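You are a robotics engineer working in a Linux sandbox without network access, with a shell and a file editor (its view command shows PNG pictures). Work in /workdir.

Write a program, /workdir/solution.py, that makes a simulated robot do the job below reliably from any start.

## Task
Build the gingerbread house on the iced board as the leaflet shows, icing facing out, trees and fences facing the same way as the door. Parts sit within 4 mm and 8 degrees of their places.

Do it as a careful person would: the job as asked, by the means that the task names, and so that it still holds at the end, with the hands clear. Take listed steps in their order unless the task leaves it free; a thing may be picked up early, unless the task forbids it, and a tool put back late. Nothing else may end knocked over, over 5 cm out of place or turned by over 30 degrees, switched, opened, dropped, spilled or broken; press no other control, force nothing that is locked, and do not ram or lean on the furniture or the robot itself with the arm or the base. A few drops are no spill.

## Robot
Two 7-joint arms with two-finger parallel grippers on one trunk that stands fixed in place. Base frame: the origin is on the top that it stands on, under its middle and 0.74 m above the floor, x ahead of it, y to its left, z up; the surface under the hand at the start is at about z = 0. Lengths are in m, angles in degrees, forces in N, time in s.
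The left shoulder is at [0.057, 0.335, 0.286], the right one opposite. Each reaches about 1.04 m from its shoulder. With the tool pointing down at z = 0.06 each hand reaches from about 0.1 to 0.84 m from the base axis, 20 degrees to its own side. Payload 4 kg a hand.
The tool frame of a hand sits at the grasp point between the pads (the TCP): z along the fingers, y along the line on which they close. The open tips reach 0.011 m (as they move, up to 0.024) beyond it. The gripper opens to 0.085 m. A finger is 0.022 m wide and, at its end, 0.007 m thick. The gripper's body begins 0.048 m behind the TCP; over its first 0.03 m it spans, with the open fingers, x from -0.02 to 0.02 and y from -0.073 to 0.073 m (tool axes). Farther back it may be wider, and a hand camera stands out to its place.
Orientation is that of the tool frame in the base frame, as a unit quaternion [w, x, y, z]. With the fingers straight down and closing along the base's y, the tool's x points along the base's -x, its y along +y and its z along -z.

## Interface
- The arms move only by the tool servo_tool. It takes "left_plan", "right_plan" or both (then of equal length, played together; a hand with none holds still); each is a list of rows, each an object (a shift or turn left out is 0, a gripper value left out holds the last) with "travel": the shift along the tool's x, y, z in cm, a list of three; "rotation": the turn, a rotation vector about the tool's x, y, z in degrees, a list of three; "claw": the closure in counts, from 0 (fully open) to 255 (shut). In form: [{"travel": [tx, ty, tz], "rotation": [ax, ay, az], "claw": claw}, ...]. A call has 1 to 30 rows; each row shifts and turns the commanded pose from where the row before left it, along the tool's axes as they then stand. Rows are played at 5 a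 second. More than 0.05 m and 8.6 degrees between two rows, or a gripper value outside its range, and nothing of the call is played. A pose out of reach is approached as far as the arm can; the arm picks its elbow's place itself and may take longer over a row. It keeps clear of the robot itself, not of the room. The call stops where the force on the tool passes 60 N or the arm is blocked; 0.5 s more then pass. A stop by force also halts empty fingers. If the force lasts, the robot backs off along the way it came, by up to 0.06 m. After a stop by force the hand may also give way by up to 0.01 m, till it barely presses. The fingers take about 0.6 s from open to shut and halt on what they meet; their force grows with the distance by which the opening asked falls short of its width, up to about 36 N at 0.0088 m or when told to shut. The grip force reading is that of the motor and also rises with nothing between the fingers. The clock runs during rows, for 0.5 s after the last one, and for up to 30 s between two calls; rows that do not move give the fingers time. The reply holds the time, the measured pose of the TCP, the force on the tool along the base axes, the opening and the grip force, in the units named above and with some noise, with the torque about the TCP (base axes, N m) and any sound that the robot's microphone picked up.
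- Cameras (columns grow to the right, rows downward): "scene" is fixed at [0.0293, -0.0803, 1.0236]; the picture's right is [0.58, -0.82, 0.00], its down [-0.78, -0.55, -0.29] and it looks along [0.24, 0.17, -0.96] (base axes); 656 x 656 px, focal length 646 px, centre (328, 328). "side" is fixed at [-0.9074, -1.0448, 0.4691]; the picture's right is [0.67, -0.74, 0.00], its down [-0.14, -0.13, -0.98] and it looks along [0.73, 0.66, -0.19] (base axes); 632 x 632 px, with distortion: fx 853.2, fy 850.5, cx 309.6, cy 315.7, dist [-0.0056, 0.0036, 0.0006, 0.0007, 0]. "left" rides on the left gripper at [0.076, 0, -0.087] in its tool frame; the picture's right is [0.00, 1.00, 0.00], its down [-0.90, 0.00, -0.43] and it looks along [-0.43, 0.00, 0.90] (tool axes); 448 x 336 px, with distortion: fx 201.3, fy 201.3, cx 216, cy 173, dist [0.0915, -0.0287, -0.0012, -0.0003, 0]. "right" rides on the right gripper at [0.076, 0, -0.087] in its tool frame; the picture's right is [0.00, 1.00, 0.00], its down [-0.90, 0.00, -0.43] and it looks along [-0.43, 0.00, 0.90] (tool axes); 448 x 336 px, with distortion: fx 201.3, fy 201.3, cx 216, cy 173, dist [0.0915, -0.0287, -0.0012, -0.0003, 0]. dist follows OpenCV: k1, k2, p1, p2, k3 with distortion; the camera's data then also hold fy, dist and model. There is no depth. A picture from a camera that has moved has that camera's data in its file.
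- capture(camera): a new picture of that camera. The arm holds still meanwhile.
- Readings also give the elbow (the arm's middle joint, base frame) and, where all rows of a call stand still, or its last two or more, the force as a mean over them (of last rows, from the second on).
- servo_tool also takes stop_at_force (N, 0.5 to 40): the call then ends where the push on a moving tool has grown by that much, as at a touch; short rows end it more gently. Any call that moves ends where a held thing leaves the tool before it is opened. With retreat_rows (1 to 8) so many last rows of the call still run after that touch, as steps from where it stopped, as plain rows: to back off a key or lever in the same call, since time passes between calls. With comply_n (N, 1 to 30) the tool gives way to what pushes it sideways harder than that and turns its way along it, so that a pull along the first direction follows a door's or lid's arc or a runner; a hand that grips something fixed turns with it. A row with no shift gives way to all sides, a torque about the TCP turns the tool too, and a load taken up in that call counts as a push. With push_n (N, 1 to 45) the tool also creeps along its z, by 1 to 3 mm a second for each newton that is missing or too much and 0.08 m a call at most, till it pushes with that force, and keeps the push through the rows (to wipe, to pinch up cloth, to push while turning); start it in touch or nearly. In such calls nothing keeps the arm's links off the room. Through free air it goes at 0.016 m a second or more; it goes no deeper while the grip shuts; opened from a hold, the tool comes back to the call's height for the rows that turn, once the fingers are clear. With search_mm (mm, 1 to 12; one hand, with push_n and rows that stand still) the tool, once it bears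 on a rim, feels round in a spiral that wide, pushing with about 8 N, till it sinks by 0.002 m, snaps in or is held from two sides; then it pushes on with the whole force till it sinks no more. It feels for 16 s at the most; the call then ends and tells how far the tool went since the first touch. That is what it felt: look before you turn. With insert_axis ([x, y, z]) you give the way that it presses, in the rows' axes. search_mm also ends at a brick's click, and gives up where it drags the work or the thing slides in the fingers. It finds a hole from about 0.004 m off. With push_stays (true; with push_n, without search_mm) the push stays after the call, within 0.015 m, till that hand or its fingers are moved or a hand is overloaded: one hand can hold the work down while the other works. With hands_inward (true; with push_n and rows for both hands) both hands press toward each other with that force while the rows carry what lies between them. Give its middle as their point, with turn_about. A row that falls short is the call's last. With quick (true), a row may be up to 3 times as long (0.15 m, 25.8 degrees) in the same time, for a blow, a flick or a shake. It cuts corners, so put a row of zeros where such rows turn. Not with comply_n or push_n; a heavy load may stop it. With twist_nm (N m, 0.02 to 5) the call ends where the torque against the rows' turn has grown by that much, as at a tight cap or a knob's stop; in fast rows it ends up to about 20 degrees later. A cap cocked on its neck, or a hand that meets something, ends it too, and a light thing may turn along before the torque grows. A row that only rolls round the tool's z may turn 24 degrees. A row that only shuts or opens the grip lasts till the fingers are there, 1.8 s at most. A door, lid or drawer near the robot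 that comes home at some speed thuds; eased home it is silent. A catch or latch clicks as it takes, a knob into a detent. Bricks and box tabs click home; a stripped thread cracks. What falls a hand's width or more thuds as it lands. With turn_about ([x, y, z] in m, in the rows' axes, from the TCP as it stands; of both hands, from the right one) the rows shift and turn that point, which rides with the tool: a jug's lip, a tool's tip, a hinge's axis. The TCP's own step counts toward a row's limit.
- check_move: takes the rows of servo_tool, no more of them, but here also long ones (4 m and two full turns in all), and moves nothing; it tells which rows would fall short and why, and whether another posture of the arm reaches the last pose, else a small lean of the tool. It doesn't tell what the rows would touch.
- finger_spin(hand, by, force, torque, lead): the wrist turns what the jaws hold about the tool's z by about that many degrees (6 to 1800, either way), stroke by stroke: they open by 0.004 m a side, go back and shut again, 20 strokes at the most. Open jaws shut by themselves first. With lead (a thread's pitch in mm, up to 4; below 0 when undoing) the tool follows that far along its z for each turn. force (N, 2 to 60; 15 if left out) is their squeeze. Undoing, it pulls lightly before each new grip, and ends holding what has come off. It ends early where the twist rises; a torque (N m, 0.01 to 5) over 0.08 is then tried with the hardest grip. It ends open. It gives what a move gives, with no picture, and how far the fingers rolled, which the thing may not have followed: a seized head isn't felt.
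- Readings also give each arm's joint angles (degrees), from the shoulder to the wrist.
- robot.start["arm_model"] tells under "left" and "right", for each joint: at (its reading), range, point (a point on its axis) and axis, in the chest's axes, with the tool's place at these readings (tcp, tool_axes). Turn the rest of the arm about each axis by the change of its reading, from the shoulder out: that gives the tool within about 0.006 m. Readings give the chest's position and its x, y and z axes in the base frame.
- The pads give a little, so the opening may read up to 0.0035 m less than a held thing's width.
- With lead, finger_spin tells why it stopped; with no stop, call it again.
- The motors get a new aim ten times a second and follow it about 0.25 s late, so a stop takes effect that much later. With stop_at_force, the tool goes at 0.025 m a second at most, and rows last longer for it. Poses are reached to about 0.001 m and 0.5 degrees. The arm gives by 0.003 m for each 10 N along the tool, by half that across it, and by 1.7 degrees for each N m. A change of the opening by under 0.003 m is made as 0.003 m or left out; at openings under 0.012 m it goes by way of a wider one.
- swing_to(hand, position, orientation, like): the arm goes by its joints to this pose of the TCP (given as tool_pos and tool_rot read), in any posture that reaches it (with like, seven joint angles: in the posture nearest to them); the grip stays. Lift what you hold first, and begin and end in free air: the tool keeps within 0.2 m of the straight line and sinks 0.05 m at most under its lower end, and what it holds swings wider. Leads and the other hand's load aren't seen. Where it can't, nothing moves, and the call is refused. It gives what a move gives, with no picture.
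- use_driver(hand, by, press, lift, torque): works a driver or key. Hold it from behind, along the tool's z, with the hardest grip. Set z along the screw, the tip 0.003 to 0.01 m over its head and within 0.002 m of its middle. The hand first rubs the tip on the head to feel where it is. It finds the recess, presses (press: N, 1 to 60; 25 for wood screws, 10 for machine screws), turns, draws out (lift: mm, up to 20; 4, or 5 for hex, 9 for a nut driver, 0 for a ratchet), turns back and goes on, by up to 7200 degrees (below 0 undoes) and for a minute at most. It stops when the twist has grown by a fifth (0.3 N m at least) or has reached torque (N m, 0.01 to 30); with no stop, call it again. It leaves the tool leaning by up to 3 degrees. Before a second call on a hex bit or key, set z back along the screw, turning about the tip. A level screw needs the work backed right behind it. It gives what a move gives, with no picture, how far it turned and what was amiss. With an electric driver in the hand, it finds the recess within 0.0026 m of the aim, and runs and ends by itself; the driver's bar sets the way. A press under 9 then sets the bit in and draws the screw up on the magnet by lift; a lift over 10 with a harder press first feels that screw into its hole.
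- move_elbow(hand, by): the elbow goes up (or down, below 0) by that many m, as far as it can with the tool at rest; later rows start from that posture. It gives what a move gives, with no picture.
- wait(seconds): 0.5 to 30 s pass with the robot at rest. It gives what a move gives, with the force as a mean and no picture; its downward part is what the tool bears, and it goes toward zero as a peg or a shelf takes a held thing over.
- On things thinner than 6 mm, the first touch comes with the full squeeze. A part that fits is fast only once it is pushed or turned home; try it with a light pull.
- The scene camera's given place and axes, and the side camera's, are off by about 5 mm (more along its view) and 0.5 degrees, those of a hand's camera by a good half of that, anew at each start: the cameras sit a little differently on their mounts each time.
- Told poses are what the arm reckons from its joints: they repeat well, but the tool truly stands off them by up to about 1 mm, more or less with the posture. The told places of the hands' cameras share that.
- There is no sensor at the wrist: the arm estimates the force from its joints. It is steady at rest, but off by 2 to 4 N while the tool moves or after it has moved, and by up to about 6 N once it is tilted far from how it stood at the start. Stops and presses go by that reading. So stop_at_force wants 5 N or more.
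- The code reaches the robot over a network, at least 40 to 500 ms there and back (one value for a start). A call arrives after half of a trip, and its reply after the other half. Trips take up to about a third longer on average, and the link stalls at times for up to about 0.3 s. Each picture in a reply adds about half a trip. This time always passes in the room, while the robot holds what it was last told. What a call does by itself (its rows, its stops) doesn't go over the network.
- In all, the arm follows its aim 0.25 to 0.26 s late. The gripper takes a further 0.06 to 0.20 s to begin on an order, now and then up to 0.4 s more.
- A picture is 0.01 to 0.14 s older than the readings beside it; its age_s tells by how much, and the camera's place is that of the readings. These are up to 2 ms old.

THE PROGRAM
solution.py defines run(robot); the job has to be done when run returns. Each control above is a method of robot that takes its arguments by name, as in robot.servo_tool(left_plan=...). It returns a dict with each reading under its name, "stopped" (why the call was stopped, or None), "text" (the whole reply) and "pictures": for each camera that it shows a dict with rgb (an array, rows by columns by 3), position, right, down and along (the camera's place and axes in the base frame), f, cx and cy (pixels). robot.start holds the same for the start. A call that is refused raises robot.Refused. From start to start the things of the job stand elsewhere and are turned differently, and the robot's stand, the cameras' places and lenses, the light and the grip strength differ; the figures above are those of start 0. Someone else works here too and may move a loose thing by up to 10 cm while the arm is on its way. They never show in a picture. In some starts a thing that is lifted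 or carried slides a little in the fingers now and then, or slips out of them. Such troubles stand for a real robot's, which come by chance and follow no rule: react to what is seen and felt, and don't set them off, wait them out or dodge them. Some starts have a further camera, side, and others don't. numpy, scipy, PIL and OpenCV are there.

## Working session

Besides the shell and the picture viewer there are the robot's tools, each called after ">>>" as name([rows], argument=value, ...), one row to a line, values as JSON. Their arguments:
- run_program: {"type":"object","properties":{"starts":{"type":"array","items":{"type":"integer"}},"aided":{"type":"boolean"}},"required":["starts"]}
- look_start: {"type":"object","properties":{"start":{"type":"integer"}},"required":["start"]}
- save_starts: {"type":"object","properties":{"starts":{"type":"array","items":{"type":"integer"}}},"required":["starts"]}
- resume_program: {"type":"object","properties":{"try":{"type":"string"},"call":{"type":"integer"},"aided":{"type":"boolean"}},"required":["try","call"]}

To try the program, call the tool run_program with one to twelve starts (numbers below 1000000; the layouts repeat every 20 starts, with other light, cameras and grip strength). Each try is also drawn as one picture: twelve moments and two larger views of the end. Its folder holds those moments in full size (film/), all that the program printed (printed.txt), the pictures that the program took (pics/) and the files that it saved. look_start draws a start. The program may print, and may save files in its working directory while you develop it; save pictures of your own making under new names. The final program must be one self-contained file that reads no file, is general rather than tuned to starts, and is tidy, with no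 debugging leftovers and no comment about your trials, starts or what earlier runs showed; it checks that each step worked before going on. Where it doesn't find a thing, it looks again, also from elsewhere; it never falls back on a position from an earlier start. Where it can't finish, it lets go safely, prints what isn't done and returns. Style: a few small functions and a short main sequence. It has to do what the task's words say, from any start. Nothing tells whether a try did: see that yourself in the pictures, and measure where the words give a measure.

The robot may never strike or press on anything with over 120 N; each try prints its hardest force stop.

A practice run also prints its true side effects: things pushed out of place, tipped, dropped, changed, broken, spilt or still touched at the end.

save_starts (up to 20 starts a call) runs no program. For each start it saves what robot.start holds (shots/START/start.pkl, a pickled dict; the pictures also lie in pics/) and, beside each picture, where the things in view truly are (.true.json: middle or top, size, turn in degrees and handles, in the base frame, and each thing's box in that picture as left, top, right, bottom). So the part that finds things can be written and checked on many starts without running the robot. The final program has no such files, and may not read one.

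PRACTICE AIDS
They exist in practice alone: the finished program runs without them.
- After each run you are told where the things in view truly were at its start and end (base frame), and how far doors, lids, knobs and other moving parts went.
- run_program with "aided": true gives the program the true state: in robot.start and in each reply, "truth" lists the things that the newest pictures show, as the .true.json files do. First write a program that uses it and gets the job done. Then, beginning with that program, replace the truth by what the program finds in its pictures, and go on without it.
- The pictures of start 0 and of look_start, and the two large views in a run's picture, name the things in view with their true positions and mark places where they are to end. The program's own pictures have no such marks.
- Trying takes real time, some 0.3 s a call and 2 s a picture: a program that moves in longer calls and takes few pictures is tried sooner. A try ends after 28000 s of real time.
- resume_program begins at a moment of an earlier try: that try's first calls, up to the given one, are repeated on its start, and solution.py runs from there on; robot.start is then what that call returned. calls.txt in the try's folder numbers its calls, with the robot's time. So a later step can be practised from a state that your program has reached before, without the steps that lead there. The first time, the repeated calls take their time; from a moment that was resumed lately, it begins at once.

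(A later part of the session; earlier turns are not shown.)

```bash
cd /workdir; ls; ls dev runs; wc -l dev/*.py; cat dev/p1_geom.py
```

```text
dev
pics
runs
shots
solution.py
start0
v
dev:
M0.pkl
ba.py
base.py
col.py
e1.py
e2.py
e3.py
f2.py
face.py
mont.py
p1_geom.py
p2_see.py
p3_arm.py
t1.py
t2.py
t3.py
t4.py
vis0.py

runs:
002_start17
003_start0
004_start0
005_start0
   42 dev/ba.py
   66 dev/base.py
   17 dev/col.py
   18 dev/e1.py
   49 dev/e2.py
   36 dev/e3.py
    8 dev/f2.py
   16 dev/face.py
    9 dev/mont.py
  236 dev/p1_geom.py
  241 dev/p2_see.py
  266 dev/p3_arm.py
   35 dev/t1.py
   29 dev/t2.py
   11 dev/t3.py
   15 dev/t4.py
   39 dev/vis0.py
 1133 total
from functools import lru_cache

import cv2
import numpy as np
from scipy.ndimage import map_coordinates
from scipy.spatial.transform import Rotation

MM = 0.001
UP = np.array([0.0, 0.0, 1.0])
inv = np.linalg.inv
norm = np.linalg.norm


# ---------------------------------------------------------------- poses

def unit(v):
    return np.asarray(v, float) / (norm(v, axis=-1, keepdims=True) + 1e-12)


def frame(axes=np.eye(3), origin=(0, 0, 0)):
    T = np.eye(4)
    T[:3, :3], T[:3, 3] = axes, origin
    return T


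def shift(x=0.0, y=0.0, z=0.0):
    return frame(origin=(x, y, z))


def turn(axis, degrees):
    return frame(Rotation.from_euler(axis, degrees, degrees=True).as_matrix())


def motion(twist):
    """The pose that a shift and a rotation vector stand for."""
    return frame(Rotation.from_rotvec(twist[3:]).as_matrix(), twist[:3])


def twist_of(T):
    return np.r_[T[:3, 3], Rotation.from_matrix(T[:3, :3]).as_rotvec()]


def adjoint(T):
    R = T[:3, :3]
    return np.block([[R, np.cross(T[:3, 3], R.T).T], [np.zeros((3, 3)), R]])


def carry(T, points):
    return np.asarray(points) @ T[:3, :3].T + T[:3, 3]


def apart(A, B):
    """Distance (m) and angle (degrees) between two poses."""
    d = twist_of(inv(A) @ B)
    return norm(d[:3]), np.degrees(norm(d[3:]))


def spread(mm, degrees):
    """Six standard deviations of a pose."""
    return np.r_[np.broadcast_to(mm, 3) * MM, np.radians(np.broadcast_to(degrees, 3))]


DOWN = turn("y", 180)
LYING = turn("x", 90)


# ---------------------------------------------------------------- shapes

def rectangle(x0, x1, z0, z1):
    return [(x0, z0), (x1, z0), (x1, z1), (x0, z1)]


def circle(radius, x=0, z=0):
    angles = np.radians(np.arange(0, 360, 30))
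    return np.c_[x + radius * np.cos(angles), z + radius * np.sin(angles)]


def mirrored(right_half):
    return right_half + [(-x, z) for x, z in right_half[::-1] if x]


class Prism:
    """An outline (x, z in mm, anticlockwise) drawn out along y, with rounded edges."""

    def __init__(self, outline, thickness, colour=None, radius=0.6, place=np.eye(4)):
        self.colour, self.radius, self.place = colour, radius * MM, place
        outline = np.array(outline, float) * MM
        along = unit(np.roll(outline, -1, 0) - outline)
        self.normals = np.c_[along[:, 1], -along[:, 0]]
        before = np.roll(self.normals, 1, 0)
        mitre = (self.normals + before) / (1 + (self.normals * before).sum(1, keepdims=True))
        self.core = outline - self.radius * mitre
        self.half = thickness * MM / 2 - self.radius
        self.corners = carry(place, [[(x, y, z) for x, z in outline] for y in np.array([-0.5, 0.5]) * thickness * MM])

    def edges(self, step):
        """Rows of point, direction and the two normals that meet there, along all convex edges."""
        rows, y = [], np.array([0.0, 1.0, 0.0])
        core, normals = np.insert(self.core, 1, 0, 1), np.insert(self.normals, 1, 0, 1)
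        for i, (a, b) in enumerate(zip(core, np.roll(core, -1, 0))):
            lines = [(a + s * self.half * y, b + s * self.half * y, normals[i], s * y) for s in (-1, 1)]
            if np.cross(normals[i], normals[i - 1])[1] > 0:
                lines.append((a - self.half * y, a + self.half * y, normals[i - 1], normals[i]))
            for p, q, first, second in lines:
                n = int(np.ceil(norm(q - p) / step))
                rows += [(p + (q - p) * (k + 0.5) / n, unit(q - p), first, second) for k in range(n)]
        rows = np.array(rows) @ self.place[:3, :3].T
        rows[:, 0] += self.place[:3, 3]
        return rows

    def distance(self, points):
        """Signed distance of points from the surface."""
        p = carry(inv(self.place), points)
        side = np.roll(self.core, -1, 0) - self.core
        w = p[:, None, ::2] - self.core
        t = np.clip((w * side).sum(2) / (side * side).sum(1), 0, 1)
        across = norm(w - t[..., None] * side, axis=2).min(1)
        spans = (w[..., 1] >= 0) != (w[..., 1] >= side[:, 1])
        left = (side[:, 0] * w[..., 1] > side[:, 1] * w[..., 0]) == (side[:, 1] > 0)
        across[(spans & left).sum(1) % 2 == 1] *= -1
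        d = np.c_[across, abs(p[:, 1]) - self.half]
        return norm(d.clip(0), axis=1) + d.max(1).clip(max=0) - self.radius


class Shape:
    def __init__(self, *prisms, step=2.5):
        self.prisms = prisms
        edges = [p.edges(step * MM) for p in prisms]
        self.edges = np.concatenate(edges)
        self.radii = np.concatenate([[p.radius] * len(e) for p, e in zip(prisms, edges)])
        self.colours = np.concatenate([[p.colour] * len(e) for p, e in zip(prisms, edges)])
        self.outward = unit(self.edges[:, 2] + self.edges[:, 3])
        self.skin = self.edges[:, 0] + self.radii[:, None] * self.outward
        self.low, self.high = self.skin.min(0), self.skin.max(0)
        self.middle = (self.low + self.high) / 2

    def distance(self, points):
        return np.min([p.distance(points) for p in self.prisms], axis=0)

    def probes(self, count=70):
        """Pairs of points just inside and just outside, and the colour inside."""
        pick = np.random.default_rng(0).permutation(len(self.skin))[:count]
        skin, out = self.skin[pick], self.outward[pick]
        return skin - 3.5 * MM * out, skin + 6 * MM * out, self.colours[pick]

    def rim(self, eye):
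        """The outline as seen from eye: points, outward normals and colours."""
        point, along, first, second = self.edges.transpose(1, 0, 2)
        sight = unit(point - eye)
        on = ((first * sight).sum(1) > 0) != ((second * sight).sum(1) > 0)
        out = unit(np.cross(sight, along))
        out *= np.sign((out * (first + second)).sum(1))[:, None]
        return (point + self.radii[:, None] * out)[on], out[on], along[on], self.colours[on]


class Sheet(Shape):
    """A white thing that is known by the edges in one of its faces: rows of point, outward normal and direction."""

    def __init__(self, prism, marks, margin):
        super().__init__(prism, step=20)
        self.marks, self.margin = np.array(marks).transpose(1, 0, 2), margin * MM

    def rim(self, eye):
        return (*self.marks, np.full(self.marks.shape[1], "white"))

    def probes(self, count=110):
        points, out, _ = self.marks[:, np.random.default_rng(0).permutation(self.marks.shape[1])[:count]]
        return points - self.margin * out, points + self.margin * out, np.full(len(points), "white")


def border(x, y, width, depth, sign, step=4):
    """Marks round a rectangle (mm) that is white inside (sign 1) or outside (sign -1)."""
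    rows = []
    for out in np.array([(1, 0, 0), (-1, 0, 0), (0, 1, 0), (0, -1, 0)]):
        along = out[[1, 0, 2]]
        reach, length = abs(out) @ (width, depth, 0) / 2, abs(along) @ (width, depth, 0) / 2
        for t in np.linspace(2 - length, length - 2, int(2 * length / step) + 1):
            rows.append((((x, y, 0) + out * reach + along * t) * MM, out * sign, along))
    return rows


def iced_board():
    """The origin is the middle of its top, and the fences stand at -y."""
    cuts = [(0, 35, 90.6, 97.6), (26, -52, 6.5, 6.5), (-66, -52, 19, 7.6), (66, -52, 19, 7.6),
            (-52, -94, 61, 7.6), (52, -94, 61, 7.6)]
    marks = border(0, 0, 196, 224, 1) + border(0, 35, 75.4, 82.4, 1) + [m for cut in cuts for m in border(*cut, -1)]
    return Sheet(Prism(rectangle(-98, 98, -18, 0), 224, "white"), marks, 4.2)


def leaflet():
    """The origin is the middle of its lower edge, and it leans toward +x."""
    lean = turn("y", -60.5)[:3, :3]
    marks = [np.array(m) @ lean.T for m in border(152, 0, 304, 420, 1, 8) if m[0][0] < 0.2]
    return Sheet(Prism([(0, 0), (193, 0), (150, 265)], 420, "white"), marks, 8)


def plate(right_half, colour="brown"):
    """A flat biscuit: origin under its middle, z up, icing toward -y."""
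    return Shape(Prism(mirrored(right_half), 7, colour))


def gumdrop(x, colour):
    return Prism(np.r_[circle(9, x, 15)[:7], circle(9, x, 9)[6:], [(x + 9, 9)]], 18, colour, 8.6)


GABLE = plate([(45, 0), (45, 46), (56.5, 56.5), (61.3, 62.2), (56.6, 66.2), (52, 61), (0, 104.7)])
WALL = plate([(41, 0), (41, 64)])
TREE = plate([(9, 0), (9, 18), (21, 18), (14, 35), (16, 35), (9, 51), (11, 51), (0, 70)], "green")
FENCE = plate([(30, 0), (30, 33), (24, 38), (18, 33), (12, 38), (6, 33), (0, 38)])
SLAB = Shape(Prism(rectangle(-59, 59, 0, 7), 66, "brown"),
             gumdrop(-42, "yellow"), gumdrop(0, "red"), gumdrop(42, "yellow"))
CHIMNEY = Shape(Prism([(0, 13), (16, 0), (16, 38), (-16, 38), (-16, 0)], 22, "red"))
LOLLIPOP = Shape(Prism(circle(11, 0, 57), 22, "red", 10.5),
                 Prism(circle(3), 47, "white", 0.3, shift(z=23.5 * MM) @ LYING))
BOARD = iced_board()
LEAFLET = leaflet()
WINDOW_WALL = Shape(Prism([(193, 0), (400, 0), (400, 1200), (150, 1200), (150, 280), (193, 280)], 3000), step=900)
POST = Shape(Prism(circle(58), 70, place=shift(z=0.035) @ LYING),
             Prism([(-110, 60), (78, 60), (78, 112), (10, 112), (-120, 900), (-170, 900)], 52), step=900)


def reach_of_tips(gap):
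    """How far the finger tips stand beyond the TCP at this opening."""
    return np.sqrt(0.05715 ** 2 - (gap / 2 - 0.0049) ** 2) - 0.0332


@lru_cache(None)
def gripper(gap_mm):
    """Fingers, links and palm in the tool frame."""
    y, z = gap_mm / 2, reach_of_tips(gap_mm * MM) / MM
    finger = [(y, z), (y, z - 38), (y - 1, z - 56), (y + 30, z - 62), (y + 31, z - 50), (y + 13, z - 34), (y + 7, z)]
    links = [(y - 1, z - 44), (5, -92), (63, -100), (max(63, y + 32), -72), (y + 32, z - 50)]
    prisms = [Prism(rectangle(-44, 44, -150, -72), 70, place=turn("z", 90))]
    for side in (90, -90):
        prisms += [Prism(finger, 22, place=turn("z", side)), Prism(links, 39, place=turn("z", side))]
    return Shape(*prisms, step=6)
```

```bash
cd /workdir; cat dev/p2_see.py
```

```text
# ---------------------------------------------------------------- pictures

def ramp(value, zero, one):
    return np.clip((value - zero) / (one - zero), 0, 1)


class Camera:
    """What has been learnt about one camera: the error of its told pose and its white."""

    def __init__(self):
        self.mount, self.white = np.eye(4), np.ones(3)


class Shot:
    def __init__(self, data, camera, tool=None, gap=None):
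        u, _, v = np.linalg.svd(np.column_stack([data["right"], data["down"], data["along"]]))
        self.told, self.camera, self.tool, self.gap = frame(u @ v, data["position"]), camera, tool, gap
        self.rgb = data["rgb"].astype(np.float32)
        self.focal = np.array([data["f"], data.get("fy", data["f"])])
        self.centre = np.array([data["cx"], data["cy"]])
        self.dist = data.get("dist", np.zeros(5))
        self.size = np.array(self.rgb.shape[1::-1])
        self.nudge, self.maps, self.others = np.eye(4), {}, []

    @property
    def pose(self):
        return self.told @ self.camera.mount @ self.nudge

    def pixels(self, points, T=np.eye(4)):
        q = carry(inv(self.pose) @ T, points)
        x, y = np.moveaxis((q[..., :2] / q[..., 2:].clip(1e-3)).clip(-1.7, 1.7), -1, 0)
        k1, k2, p1, p2, k3 = self.dist
        r = x * x + y * y
        s = r.clip(max=2.5)
        g = 1 + s * (k1 + s * (k2 + s * k3))
        bent = np.stack([x * g + 2 * p1 * x * y + p2 * (r + 2 * x * x), y * g + p1 * (r + 2 * y * y) + 2 * p2 * x * y], -1)
        return bent * self.focal + self.centre

    def covered(self, bodies, margin=3):
        """Mask of the pixels that these (shape, pose) pairs or the camera's own gripper may cover."""
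        mask = np.zeros(self.rgb.shape[:2], np.uint8)
        own = [] if self.tool is None else [(gripper(round(self.gap / MM)), self.tool)]
        for shape, T in list(bodies) + own + self.others:
            for prism in shape.prisms:
                if carry(inv(self.pose) @ T, prism.corners)[..., 2].max() > 0:
                    near, far = np.round(self.pixels(prism.corners, T)).astype(np.int32)
                    sides = np.stack([near, np.roll(near, 1, 0), np.roll(far, 1, 0), far], 1)
                    for face in (near, far, *sides):
                        cv2.fillPoly(mask, [face], 1)
        mask[:2], mask[-2:], mask[:, :2], mask[:, -2:] = 1, 1, 1, 1
        return cv2.dilate(mask, np.ones((2 * margin + 1,) * 2, np.uint8))

    def likeness(self, colour):
        """How much each pixel looks like a colour, 0 to 1."""
        if not self.maps:
            rgb = cv2.GaussianBlur(self.rgb, (0, 0), 0.6) / self.camera.white.astype(np.float32)
            r, g, b = np.log(rgb + 5).transpose(2, 0, 1)
            u, v = r - g, b - g
            self.maps = {
                "brown": ramp(u, 0.27, 0.42) * ramp(u + v, 0.48, 0.34) * ramp(u + v, -0.3, -0.12),
                "red": ramp(u, 0.32, 0.5) * ramp(u + 1.5 * v, 0.08, 0.26),
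                "green": ramp(u, -0.08, -0.28) * ramp(v, -0.1, -0.3),
                "yellow": ramp(u + v, -0.35, -0.6) * ramp(u, -0.05, 0.08),
                "white": rgb.min(2) / np.percentile(rgb.min(2), 98),
                "wood": ramp(u, 0.04, 0.09) * ramp(u, 0.36, 0.28) * ramp(v, -0.03, -0.08) * ramp(v, -0.5, -0.4),
            }
        return self.maps[colour]

    def filled(self, colour):
        """The likeness with the thin lines of icing closed."""
        image = self.likeness(colour).astype(np.float32)
        if colour in ("brown", "green", "red"):
            return cv2.morphologyEx(image, cv2.MORPH_CLOSE, np.ones((5, 5), np.uint8))
        return image.clip(max=1)


def sample(image, pixels, order=1):
    return map_coordinates(image, np.moveaxis(pixels[..., ::-1], -1, 0), order=order, mode="nearest")


def find_edges(shot, colour, pixels, normals, reach):
    """Where each normal leaves the colour, in pixels from its start, and whether it clearly does."""
    steps = np.arange(-reach - 2.5, reach + 2.6, 0.5)
    profile = sample(shot.likeness(colour), pixels[:, None] + steps[:, None] * normals[:, None])
    three = (profile[:, :-2] + profile[:, 1:-1] + profile[:, 2:]) / 3
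    fall, steps = three[:, :-6] - three[:, 6:], steps[4:-4]
    sharp = profile[:, 3:-5] - profile[:, 5:-3]
    best = np.argmax((fall + 0.5 * sharp) * (1 - 0.3 * abs(steps) / reach), axis=1)
    clear = fall[np.arange(len(best)), best] > (0.15 if colour == "white" else 0.4)
    offset = steps[best]
    for _ in range(2):
        line = pixels[:, None] + (offset[:, None] + np.linspace(-2, 2, 9))[..., None] * normals[:, None]
        rgb = np.stack([sample(shot.rgb[..., c], line) for c in range(3)], -1)
        contrast = rgb[:, 0] - rgb[:, -1]
        share = ((rgb - rgb[:, -1:]) * contrast[:, None]).sum(2) / ((contrast ** 2).sum(1)[:, None] + 1)
        offset = offset + (share[:, 1:-1].sum(1) / 2 - 1.75).clip(-0.8, 0.8)
    return offset, clear


def visible_rim(shot, shape, T, mask, floor):
    """Outline points that nothing hides: points, their pixels, the normals there and the colours."""
    points, out, along, colours = shape.rim(carry(inv(T), shot.pose[:3, 3]))
    pixels = shot.pixels(points, T)
    tangent = unit(shot.pixels(points + 1e-4 * along, T) - pixels)
    normals = tangent[:, ::-1] * [1, -1]
    normals *= np.sign(((shot.pixels(points + 1e-4 * out, T) - pixels) * normals).sum(1))[:, None]
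    free = (sample(mask, pixels, 0) == 0) & (carry(T, points)[:, 2] > floor)
    return points[free], pixels[free], normals[free], colours[free]


def measure(shot, shape, T, mask, reach, floor=-1.0):
    """Normal equations for a small motion of the shape onto its edges, and counts of edges met and due."""
    points, pixels, normals, colours = visible_rim(shot, shape, T, mask, floor)
    offset, clear = np.zeros(len(points)), np.zeros(len(points), bool)
    for colour in set(colours):
        own = colours == colour
        offset[own], clear[own] = find_edges(shot, colour, pixels[own], normals[own], reach)
    slope = np.stack([((shot.pixels(points + 1e-5 * e, T) - pixels) * normals).sum(1) for e in np.eye(3)], 1) / 1e-5
    jacobian = np.c_[slope, np.cross(points, slope)]
    weight = clear / (1 + (offset / (0.3 * reach)) ** 2) / (0.5 * reach) ** 2
    weighted = jacobian.T * weight
    return weighted @ jacobian, weighted @ offset, (clear & (abs(offset) < 1.2)).sum(), len(points)


def loosened(hessian, gradient, shot, T, slack):
    """The same equations, allowing for the camera's pose being a little off in this shot."""
    to_shape = adjoint(inv(T) @ shot.pose)
    damp = inv(np.eye(6) + hessian @ to_shape @ np.diag(slack ** 2) @ to_shape.T)
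    return damp @ hessian, damp @ gradient


SLACK = spread(0.2, 0.05)


def fit(shots, shape, guess, sigma, bodies=(), reaches=(6, 4, 3, 2, 1.5, 1.5), floor=-1.0, slack=SLACK):
    """The pose near a guess (sigma: in the shape's axes) that lays the outline on the pictures' edges,
    and the share of the outline that is met."""
    masks = [shot.covered(bodies) for shot in shots]
    T, centre = guess, shift(*shape.middle)
    to_centre = adjoint(inv(centre))
    prior = to_centre.T @ np.diag(sigma ** -2.0) @ to_centre
    for reach in reaches:
        hessian, gradient, met, due = prior.copy(), prior @ twist_of(inv(T) @ guess), 0, 0
        for shot, mask in zip(shots, masks):
            h, g, m, d = measure(shot, shape, T, mask, reach, floor)
            h, g = loosened(h, g, shot, T, slack)
            hessian, gradient, met, due = hessian + h, gradient + g, met + m, due + d
        T = T @ motion(np.linalg.solve(hessian, gradient))
    return T, met / max(due, 12)


def calibrate(shots, board):
    """Adjust the cameras' mounts and the board's pose to all these pictures of the board."""
    cameras = list(dict.fromkeys(shot.camera for shot in shots))
    masks, guess = [shot.covered([]) for shot in shots], board
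    prior = np.concatenate([spread([20, 20, 0.7], [0.1, 0.1, 5])] + [spread(3, 0.4)] * len(cameras)) ** -2.0
    for reach in (14, 10, 7, 5, 3, 2, 1.5, 1.5):
        drift = np.concatenate([twist_of(inv(board) @ guess)] + [-twist_of(c.mount) for c in cameras])
        hessian, gradient = np.diag(prior), prior * drift
        for shot, mask in zip(shots, masks):
            h, g = loosened(*measure(shot, BOARD, board, mask, reach)[:2], shot, board, SLACK)
            link, k = np.eye(6, len(prior)), 6 + 6 * cameras.index(shot.camera)
            link[:, k:k + 6] = -adjoint(inv(board) @ shot.pose)
            hessian, gradient = hessian + link.T @ h @ link, gradient + link.T @ g
        steps = np.linalg.solve(hessian, gradient).reshape(-1, 6)
        board = board @ motion(steps[0])
        for camera, step in zip(cameras, steps[1:]):
            camera.mount = camera.mount @ motion(step)
    return board


def balance_white(shot, board):
    points = BOARD.probes()[0]
    pixels = shot.pixels(points, board)
    pixels = pixels[sample(shot.covered([]), pixels, 0) == 0]
    white = np.median([sample(shot.rgb[..., c], pixels) for c in range(3)], axis=1)
    shot.camera.white = white / white[1]


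CELL = 3 * MM
TABLE = np.stack(np.meshgrid(np.arange(-0.2, 0.85, CELL), np.arange(-0.8, 0.8, CELL), indexing="ij"), -1)


class Overlay:
    """Several pictures laid over each other on level planes above the table."""

    def __init__(self, shots, bodies=()):
        self.shots, self.layers, self.planes = shots, {}, {}
        self.clear = [1.0 - shot.covered(bodies, 1).astype(np.float32) for shot in shots]

    def plane(self, z):
        if z not in self.planes:
            points = np.insert(TABLE[::4, ::4], 2, z, axis=-1)
            cells = np.indices(TABLE.shape[:2], np.float32)[::-1] / 4
            self.planes[z] = [cv2.remap(s.pixels(points).astype(np.float32), *cells, cv2.INTER_LINEAR,
                                        borderMode=cv2.BORDER_REPLICATE) for s in self.shots]
        return self.planes[z]

    def votes(self, images, z):
        """Per cell at this height: the sum of the images over the views that see it, and their number."""
        total, count = 0, 0
        for image, clear, pixels in zip(images, self.clear, self.plane(z)):
            seen = cv2.remap(clear, pixels, None, cv2.INTER_NEAREST)
            total, count = total + seen * cv2.remap(image, pixels, None, cv2.INTER_LINEAR), count + seen
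        return total, count

    def layer(self, colour, z):
        key = colour, round(z / 0.006) * 0.006
        if key not in self.layers:
            total, count = self.votes([shot.filled(colour) for shot in self.shots], key[1])
            self.layers[key] = (total / count.clip(min(1.5, len(self.shots)))) ** 2
        return self.layers[key]

    def search(self, shape, rest, count, step=5):
        """The likeliest poses of a shape that lies as in rest, at any place and heading."""
        inside, outside, colours = shape.probes()
        centre = carry(rest, shape.middle) * [1, 1, 0]
        inside, outside = carry(rest, inside) - centre, carry(rest, outside) - centre
        keep = inside[:, 2] > (0.02 if 0.003 < rest[2, 3] < 0.007 and rest[2, 2] > 0.9 else 0)
        inside, outside, colours = inside[keep], outside[keep], colours[keep]
        core = np.argmin(norm(inside[:, :2], axis=1) + (colours != colours[0]))
        near = np.ones((2 * int(norm(inside[core, :2]) / CELL) + 1,) * 2, np.uint8)
        likely = cv2.dilate(self.layer(colours[core], inside[core, 2]), near) > 0.3
        likely[:50], likely[-40:], likely[:, :50], likely[:, -50:] = 0, 0, 0, 0
        if likely.sum() > 12000:
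            likely[::2], likely[:, ::2] = 0, 0
        cells, angles = np.flatnonzero(likely), np.arange(0, 360, step)
        turns, score = np.array([turn("z", a)[:2, :3] for a in angles]), np.zeros((len(angles), len(cells)), np.float32)
        for points, weight in ((inside, 1.0), (outside, -1.0)):
            for point, colour in zip(points, colours):
                offsets = np.round(turns @ point / CELL).astype(int) @ [TABLE.shape[1], 1]
                score += weight / len(points) * self.layer(colour, max(point[2], 0)).take(cells + offsets[:, None], mode="clip")
        places, found = TABLE.reshape(-1, 2)[cells], []
        while len(found) < count and score.size and score.max() > 0.05:
            a, c = np.unravel_index(score.argmax(), score.shape)
            found.append((score[a, c], shift(*places[c]) @ turn("z", angles[a]) @ shift(*-centre) @ rest))
            alike = abs((angles - angles[a] + 90) % 180 - 90) < 25 if shape not in (BOARD, LOLLIPOP) else abs((angles - angles[a] + 180) % 360 - 180) < 25
            score[np.ix_(alike, norm(places - places[c], axis=1) < 0.02)] = 0
        return found
```

```bash
cd /workdir; cat dev/p3_arm.py
```

```text
# ---------------------------------------------------------------- arms

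class Trouble(Exception):
    """A step did not go as it should."""


LENS = frame(np.column_stack([[0, 1, 0], unit([-0.902, 0, -0.431]), unit([-0.431, 0, 0.902])]), (0.076, 0, -0.087))
HAND_BALLS = np.array([(0.084, 0, -0.103, 0.03), (0.06, 0, -0.12, 0.025), (-0.04, 0, -0.11, 0.028), (0, 0, -0.11, 0.046),
                       (0.055, 0.025, -0.165, 0.032), (0.055, -0.025, -0.165, 0.032)])
OPEN = 0.085


def claw_for(gap):
    return int(np.clip(np.interp(gap, [0, 0.0064, 0.0112, 0.0252, 0.0524, 0.0853], [253, 235, 220, 180, 100, 0]), 0, 255))


def between(A, B, count, extra_turns=0):
    """Poses along the straight line from A to B; the turn about the vertical may go the long way round."""
    x, y, z, w = Rotation.from_matrix(B[:3, :3] @ A[:3, :3].T).as_quat(canonical=True)
    spin = np.degrees(2 * np.arctan2(z, w)) + 360 * extra_turns
    lean = twist_of(frame(A[:3, :3].T @ (turn("z", -spin) @ B)[:3, :3]))
    return np.array([frame((turn("z", spin * t) @ A @ motion(lean * t))[:3, :3], A[:3, 3] + t * (B - A)[:3, 3])
                     for t in np.arange(1, count + 1) / count])


class Kinematics:
    def __init__(self, model, chest):
        self.at, self.limits = np.array(model["at"]), np.array(model["range"])
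        self.points, self.axes = np.array(model["point"]) + chest, unit(model["axis"])
        self.tool = frame(np.array(model["tool_axes"]).T, model["tcp"] + chest)

    def chain(self, q):
        """The joints' places and axes and the tool's pose, for rows of joint angles."""
        R, t, points, axes = np.tile(np.eye(3), (len(q), 1, 1)), np.zeros((len(q), 3)), [], []
        for point, axis, angle in zip(self.points, self.axes, np.radians(q - self.at).T[..., None, None]):
            points.append(R @ point + t)
            axes.append(R @ axis)
            K = np.cross(axis, np.eye(3)).T
            R = R @ (np.eye(3) + np.sin(angle) * K + (1 - np.cos(angle)) * (K @ K))
            t = points[-1] - R @ point
        tool = np.tile(np.eye(4), (len(q), 1, 1))
        tool[:, :3, :3], tool[:, :3, 3] = R, t
        return np.stack(points, 1), np.stack(axes, 1), tool @ self.tool

    def solve(self, goals, q, rounds=25):
        """Joint angles near q that reach the goals, and which of them do."""
        q = np.array(q, float)
        for _ in range(rounds):
            points, axes, tool = self.chain(q)
            error = np.c_[(goals - tool)[:, :3, 3], 0.15 * np.cross(tool[:, :3, :3], goals[:, :3, :3], axis=1).sum(2)]
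            J = np.concatenate([np.cross(axes, tool[:, None, :3, 3] - points), 0.3 * axes], 2)
            step = np.degrees(J @ np.linalg.solve(J.transpose(0, 2, 1) @ J + 1e-4 * np.eye(6), error[..., None]))[..., 0]
            q += step / (abs(step).max(1, keepdims=True) / 20).clip(1)
            q[:, 1::2] = q[:, 1::2].clip(*self.limits[1::2].T)
        return q, (norm(error, axis=1) < 0.5 * MM) & ((tool * goals)[:, :3, :3].sum((1, 2)) > 2)

    def slack(self, q):
        return np.minimum(q - self.limits[:, 0], self.limits[:, 1] - q)

    def strain(self, q):
        """How awkward postures are: near the joints' ends, twisted, or with a low elbow."""
        slack = self.slack(q)
        cost = (((35 - slack).clip(0) / 25) ** 2).sum(1) + 0.3 * ((q[:, [2, 4]] / 90) ** 2).sum(1)
        cost += ((0.55 - self.chain(q)[0][:, 3, 2]).clip(0) / 0.1) ** 2 + ((15 - q[:, 5]).clip(0) / 20) ** 2
        return np.where((slack > [8, 8, 8, 3, 8, 4, 10]).all(1), cost, np.inf)

    def postures(self, goals):
        """For each goal the least awkward joint angles and their strain (infinite if out of reach)."""
        swivels = np.array([0, 25, -25, 55, -55, 90, -90])
        goals = np.repeat(goals, len(swivels), 0)
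        swivel = np.resize(swivels, len(goals))
        wrist = goals[:, :3, 3] - 0.31 * goals[:, :3, 2] - self.points[1]
        q = np.tile([0.0, 25, 0, 100, 0, 60, 0], (len(goals), 1))
        q[:, 0] = np.degrees(np.arctan2(wrist[:, 1], wrist[:, 0])) * self.axes[0, 2] + 0.75 * swivel
        q[:, 2] = swivel
        _, axes, tool = self.chain(q)
        q[:, 6] = np.degrees(np.arctan2((np.cross(tool[:, :3, 0], goals[:, :3, 0]) * axes[:, 6]).sum(1),
                                        (tool[:, :3, 0] * goals[:, :3, 0]).sum(1)))
        q, reached = self.solve(goals, q)
        q = (q + 180) % 360 - 180
        strain = np.where(reached, self.strain(q), np.inf).reshape(-1, len(swivels))
        best = strain.argmin(1)
        return q[best + len(swivels) * np.arange(len(best))], strain.min(1)

    def balls(self, q):
        """Balls (x, y, z, radius) that enclose the upper arm, forearm and wrist."""
        points = self.chain(q)[0]
        parts = [np.insert(points[:, a] + t * (points[:, b] - points[:, a]), 3, radius, 1)
                 for a, b, radius, n in ((1, 3, 0.06, 9), (3, 5, 0.052, 8), (5, 6, 0.048, 6))
                 for t in np.linspace(0, 1, n)]
        return np.stack(parts, 1)


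def hand_balls(tools, gap):
    """Balls that enclose the whole hand, for each tool pose."""
    fingers = [(0, s * (gap / 2 + y), z, r) for s in (-1, 1) for y, z, r in ((0.004, 0.005, 0.02), (0.015, -0.045, 0.035))]
    balls = np.r_[HAND_BALLS, fingers]
    return np.array([np.c_[carry(T, balls[:, :3]), balls[:, 3]] for T in tools])


def ball_gap(first, second):
    first, second = first.reshape(-1, 1, 4), second.reshape(1, -1, 4)
    return (norm(first[..., :3] - second[..., :3], axis=2) - first[..., 3] - second[..., 3]).min()


class Room:
    """Where everything is known to stand."""

    def __init__(self):
        self.bodies = {"post": (POST, np.eye(4))}
        self.clutter = None

    def pose(self, name):
        return self.bodies[name][1]

    def clearance(self, points, radii=0.0, ignore=(), enough=0.05):
        """The least distance between these points or balls and anything in the room."""
        radii = np.broadcast_to(radii, len(points))
        least = min(enough, enough if "table" in ignore else (points[:, 2] - radii).min())
        for name, (shape, T) in self.bodies.items():
            if name not in ignore:
                local = carry(inv(T), points)
                near = norm(np.maximum(shape.low - local, local - shape.high).clip(0), axis=1) - radii < least
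                if near.any():
                    least = min(least, (shape.distance(local[near]) - radii[near]).min())
        if self.clutter is not None:
            least = min(least, (self.clutter.query(points, distance_upper_bound=0.12)[0] - radii).min())
        return least


class Arm:
    def __init__(self, robot, side, room):
        self.robot, self.side, self.room = robot, side, room
        self.kin = Kinematics(robot.start["arm_model"][side], np.array(robot.start["chest position"]))
        self.camera, self.other, self.load = Camera(), None, None
        self.note(robot.start)
        self.aim = self.tool

    def note(self, reply):
        w, x, y, z = reply[self.side + "_tool_rot"]
        self.tool = frame(Rotation.from_quat([x, y, z, w]).as_matrix(), reply[self.side + "_tool_pos"])
        self.q = np.array(reply[self.side + "_joint angles"])
        self.force = np.array(reply[self.side + "_wrist_force"])
        self.gap = reply[self.side + "_finger_gap"]
        self.reply = reply
        return reply

    def bulk(self):
        """Balls that enclose this arm, its stand and its hand as they are now."""
        stand = [(*self.kin.points[0, :2], z, 0.055) for z in np.arange(0, 0.3, 0.05)]
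        return np.r_[stand, self.kin.balls(self.q[None])[0], hand_balls([self.tool], self.gap)[0]]

    def clearance(self, tools, q, gap=None, ignore=()):
        """The least distance of the hand from the room at these poses; the arm's links count 10 mm closer."""
        gap = self.gap if gap is None else gap
        balls = np.concatenate([self.kin.balls(q), hand_balls(tools, gap)[:, :len(HAND_BALLS)]], 1).reshape(-1, 4)
        skin = np.concatenate([carry(T, gripper(round(gap / MM)).skin) for T in tools])
        hand = hand_balls(tools, gap)
        own = self.kin.balls(q)[:, :7]
        return min(self.room.clearance(balls[:, :3], balls[:, 3] + 0.004, ignore),
                   self.room.clearance(skin, 0.0, ignore),
                   ball_gap(hand, self.bulk()[:6]) - 0.005, *(ball_gap(a, b) - 0.005 for a, b in zip(hand, own)))

    def elbow_room(self, tools, q):
        """The least distance from the other arm at these poses."""
        return ball_gap(np.concatenate([self.kin.balls(q), hand_balls(tools, self.gap)], 1), self.other.bulk())

    def rows(self, goals, step=0.04, degrees=8.0):
        rows, last = [], self.aim
        for goal in goals:
            distance, angle = apart(last, goal)
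            for pose in between(last, goal, int(max(distance / step, angle / degrees)) + 1):
                d = twist_of(inv(last) @ pose)
                rows.append({"travel": (d[:3] * 100).tolist(), "rotation": np.degrees(d[3:]).tolist()})
                last = pose
        return rows

    def play(self, rows, **options):
        return self.note(self.robot.servo_tool(**{self.side + "_plan": rows}, **options))

    def glide(self, *goals, step=0.04, gap=None, **options):
        """Move straight through these poses; tells why the move was stopped, if it was."""
        rows = self.rows(goals, step)
        if gap is not None:
            rows[0]["claw"] = claw_for(gap)
        for i in range(0, len(rows), 30):
            if self.play(rows[i:i + 30], **options)["stopped"]:
                self.aim = self.tool
                return self.reply["stopped"]
        self.aim = goals[-1]
        return None

    def fingers(self, gap):
        self.play([{"claw": 255 if gap <= 0 else claw_for(gap)}])

    def swing(self, goal, q):
        x, y, z, w = Rotation.from_matrix(goal[:3, :3]).as_quat()
        self.note(self.robot.swing_to(hand=self.side, position=goal[:3, 3].tolist(), orientation=[w, x, y, z], like=q.tolist()))
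        self.aim = self.tool if self.reply["stopped"] else goal

    def look(self):
        data = self.robot.capture(camera=self.side)["pictures"][self.side]
        shot = Shot(data, self.camera, self.tool, self.gap)
        shot.others = [(gripper(round(self.other.gap / MM)), self.other.tool)]
        return shot

    def raised(self, pose, q, height):
        """A pose lifted to a height, with the joint angles there, or None."""
        pose = shift(z=max(0, height - pose[2, 3])) @ pose
        q, reached = self.kin.solve(pose[None], q[None], 12)
        return (pose, q[0]) if reached[0] and self.kin.slack(q).min() > 1 else None

    def route(self, goal, q):
        """The lowest clear way to a posture by the joints: its first and last pose and joint angles."""
        for height in (0, 0.16, 0.22, 0.3):
            start, end = self.raised(self.aim, self.q, height), self.raised(goal, q, height)
            if start and end:
                way = np.linspace(start[1], end[1], 3 + int(abs(end[1] - start[1]).max() / 6))
                tools = self.kin.chain(way)[2]
                least = min(0.03, self.clearance(tools[[0, -1]], way[[0, -1]]) - 0.002) if height else 0.03
                if self.clearance(tools, way) > max(least, 0.01) and self.elbow_room(tools, way) > 0.015:
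                    return start, end
        return None

    def travel(self, goal, q):
        """Take the empty hand to a pose; tells whether there was a way."""
        route = self.route(goal, q)
        if route is None:
            return False
        (start, _), (end, q_end) = route
        if apart(self.aim, start)[0] > 0.005:
            self.glide(start)
        try:
            self.swing(end, q_end)
        except self.robot.Refused as refusal:
            print("REFUSED", refusal, self.q, q_end.round())
            return False
        if abs(self.q - q_end).max() > 8: print("LIKE", self.q, q_end.round())
        if apart(end, goal)[0] > 0.001:
            self.glide(goal)
        return apart(self.tool, goal)[0] < 0.005

    def go_to_any(self, goals, costs=0.0, margin=0.02):
        """Go to the handiest of these poses that is clear; tells whether there was one."""
        goals = np.array(goals)
        postures, strain = self.kin.postures(goals)
        total = strain + costs + abs(postures - self.q).max(1) / 150
        for i in np.argsort(total)[:np.isfinite(total).sum()][:25]:
            if self.clearance(goals[[i]], postures[[i]]) > margin and self.travel(goals[i], postures[i]):
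                return True
        return False

    def park(self):
        side = np.sign(self.kin.points[0, 1])
        goals = [shift(0.2, 0.6 * side, 0.26) @ turn("z", a) @ DOWN for a in range(0, 360, 45)]
        if apart(self.tool, goals[0])[0] > 0.02:
            return self.go_to_any(goals)
        return True


def viewpoint(target, distance, heading, tilt, roll=0):
    """The tool pose whose camera looks at a point toward a heading, tilted from straight down."""
    camera = turn("z", heading) @ turn("y", -tilt) @ DOWN @ turn("z", 90 + roll) @ shift(z=-distance)
    return shift(*target) @ camera @ inv(LENS)
```

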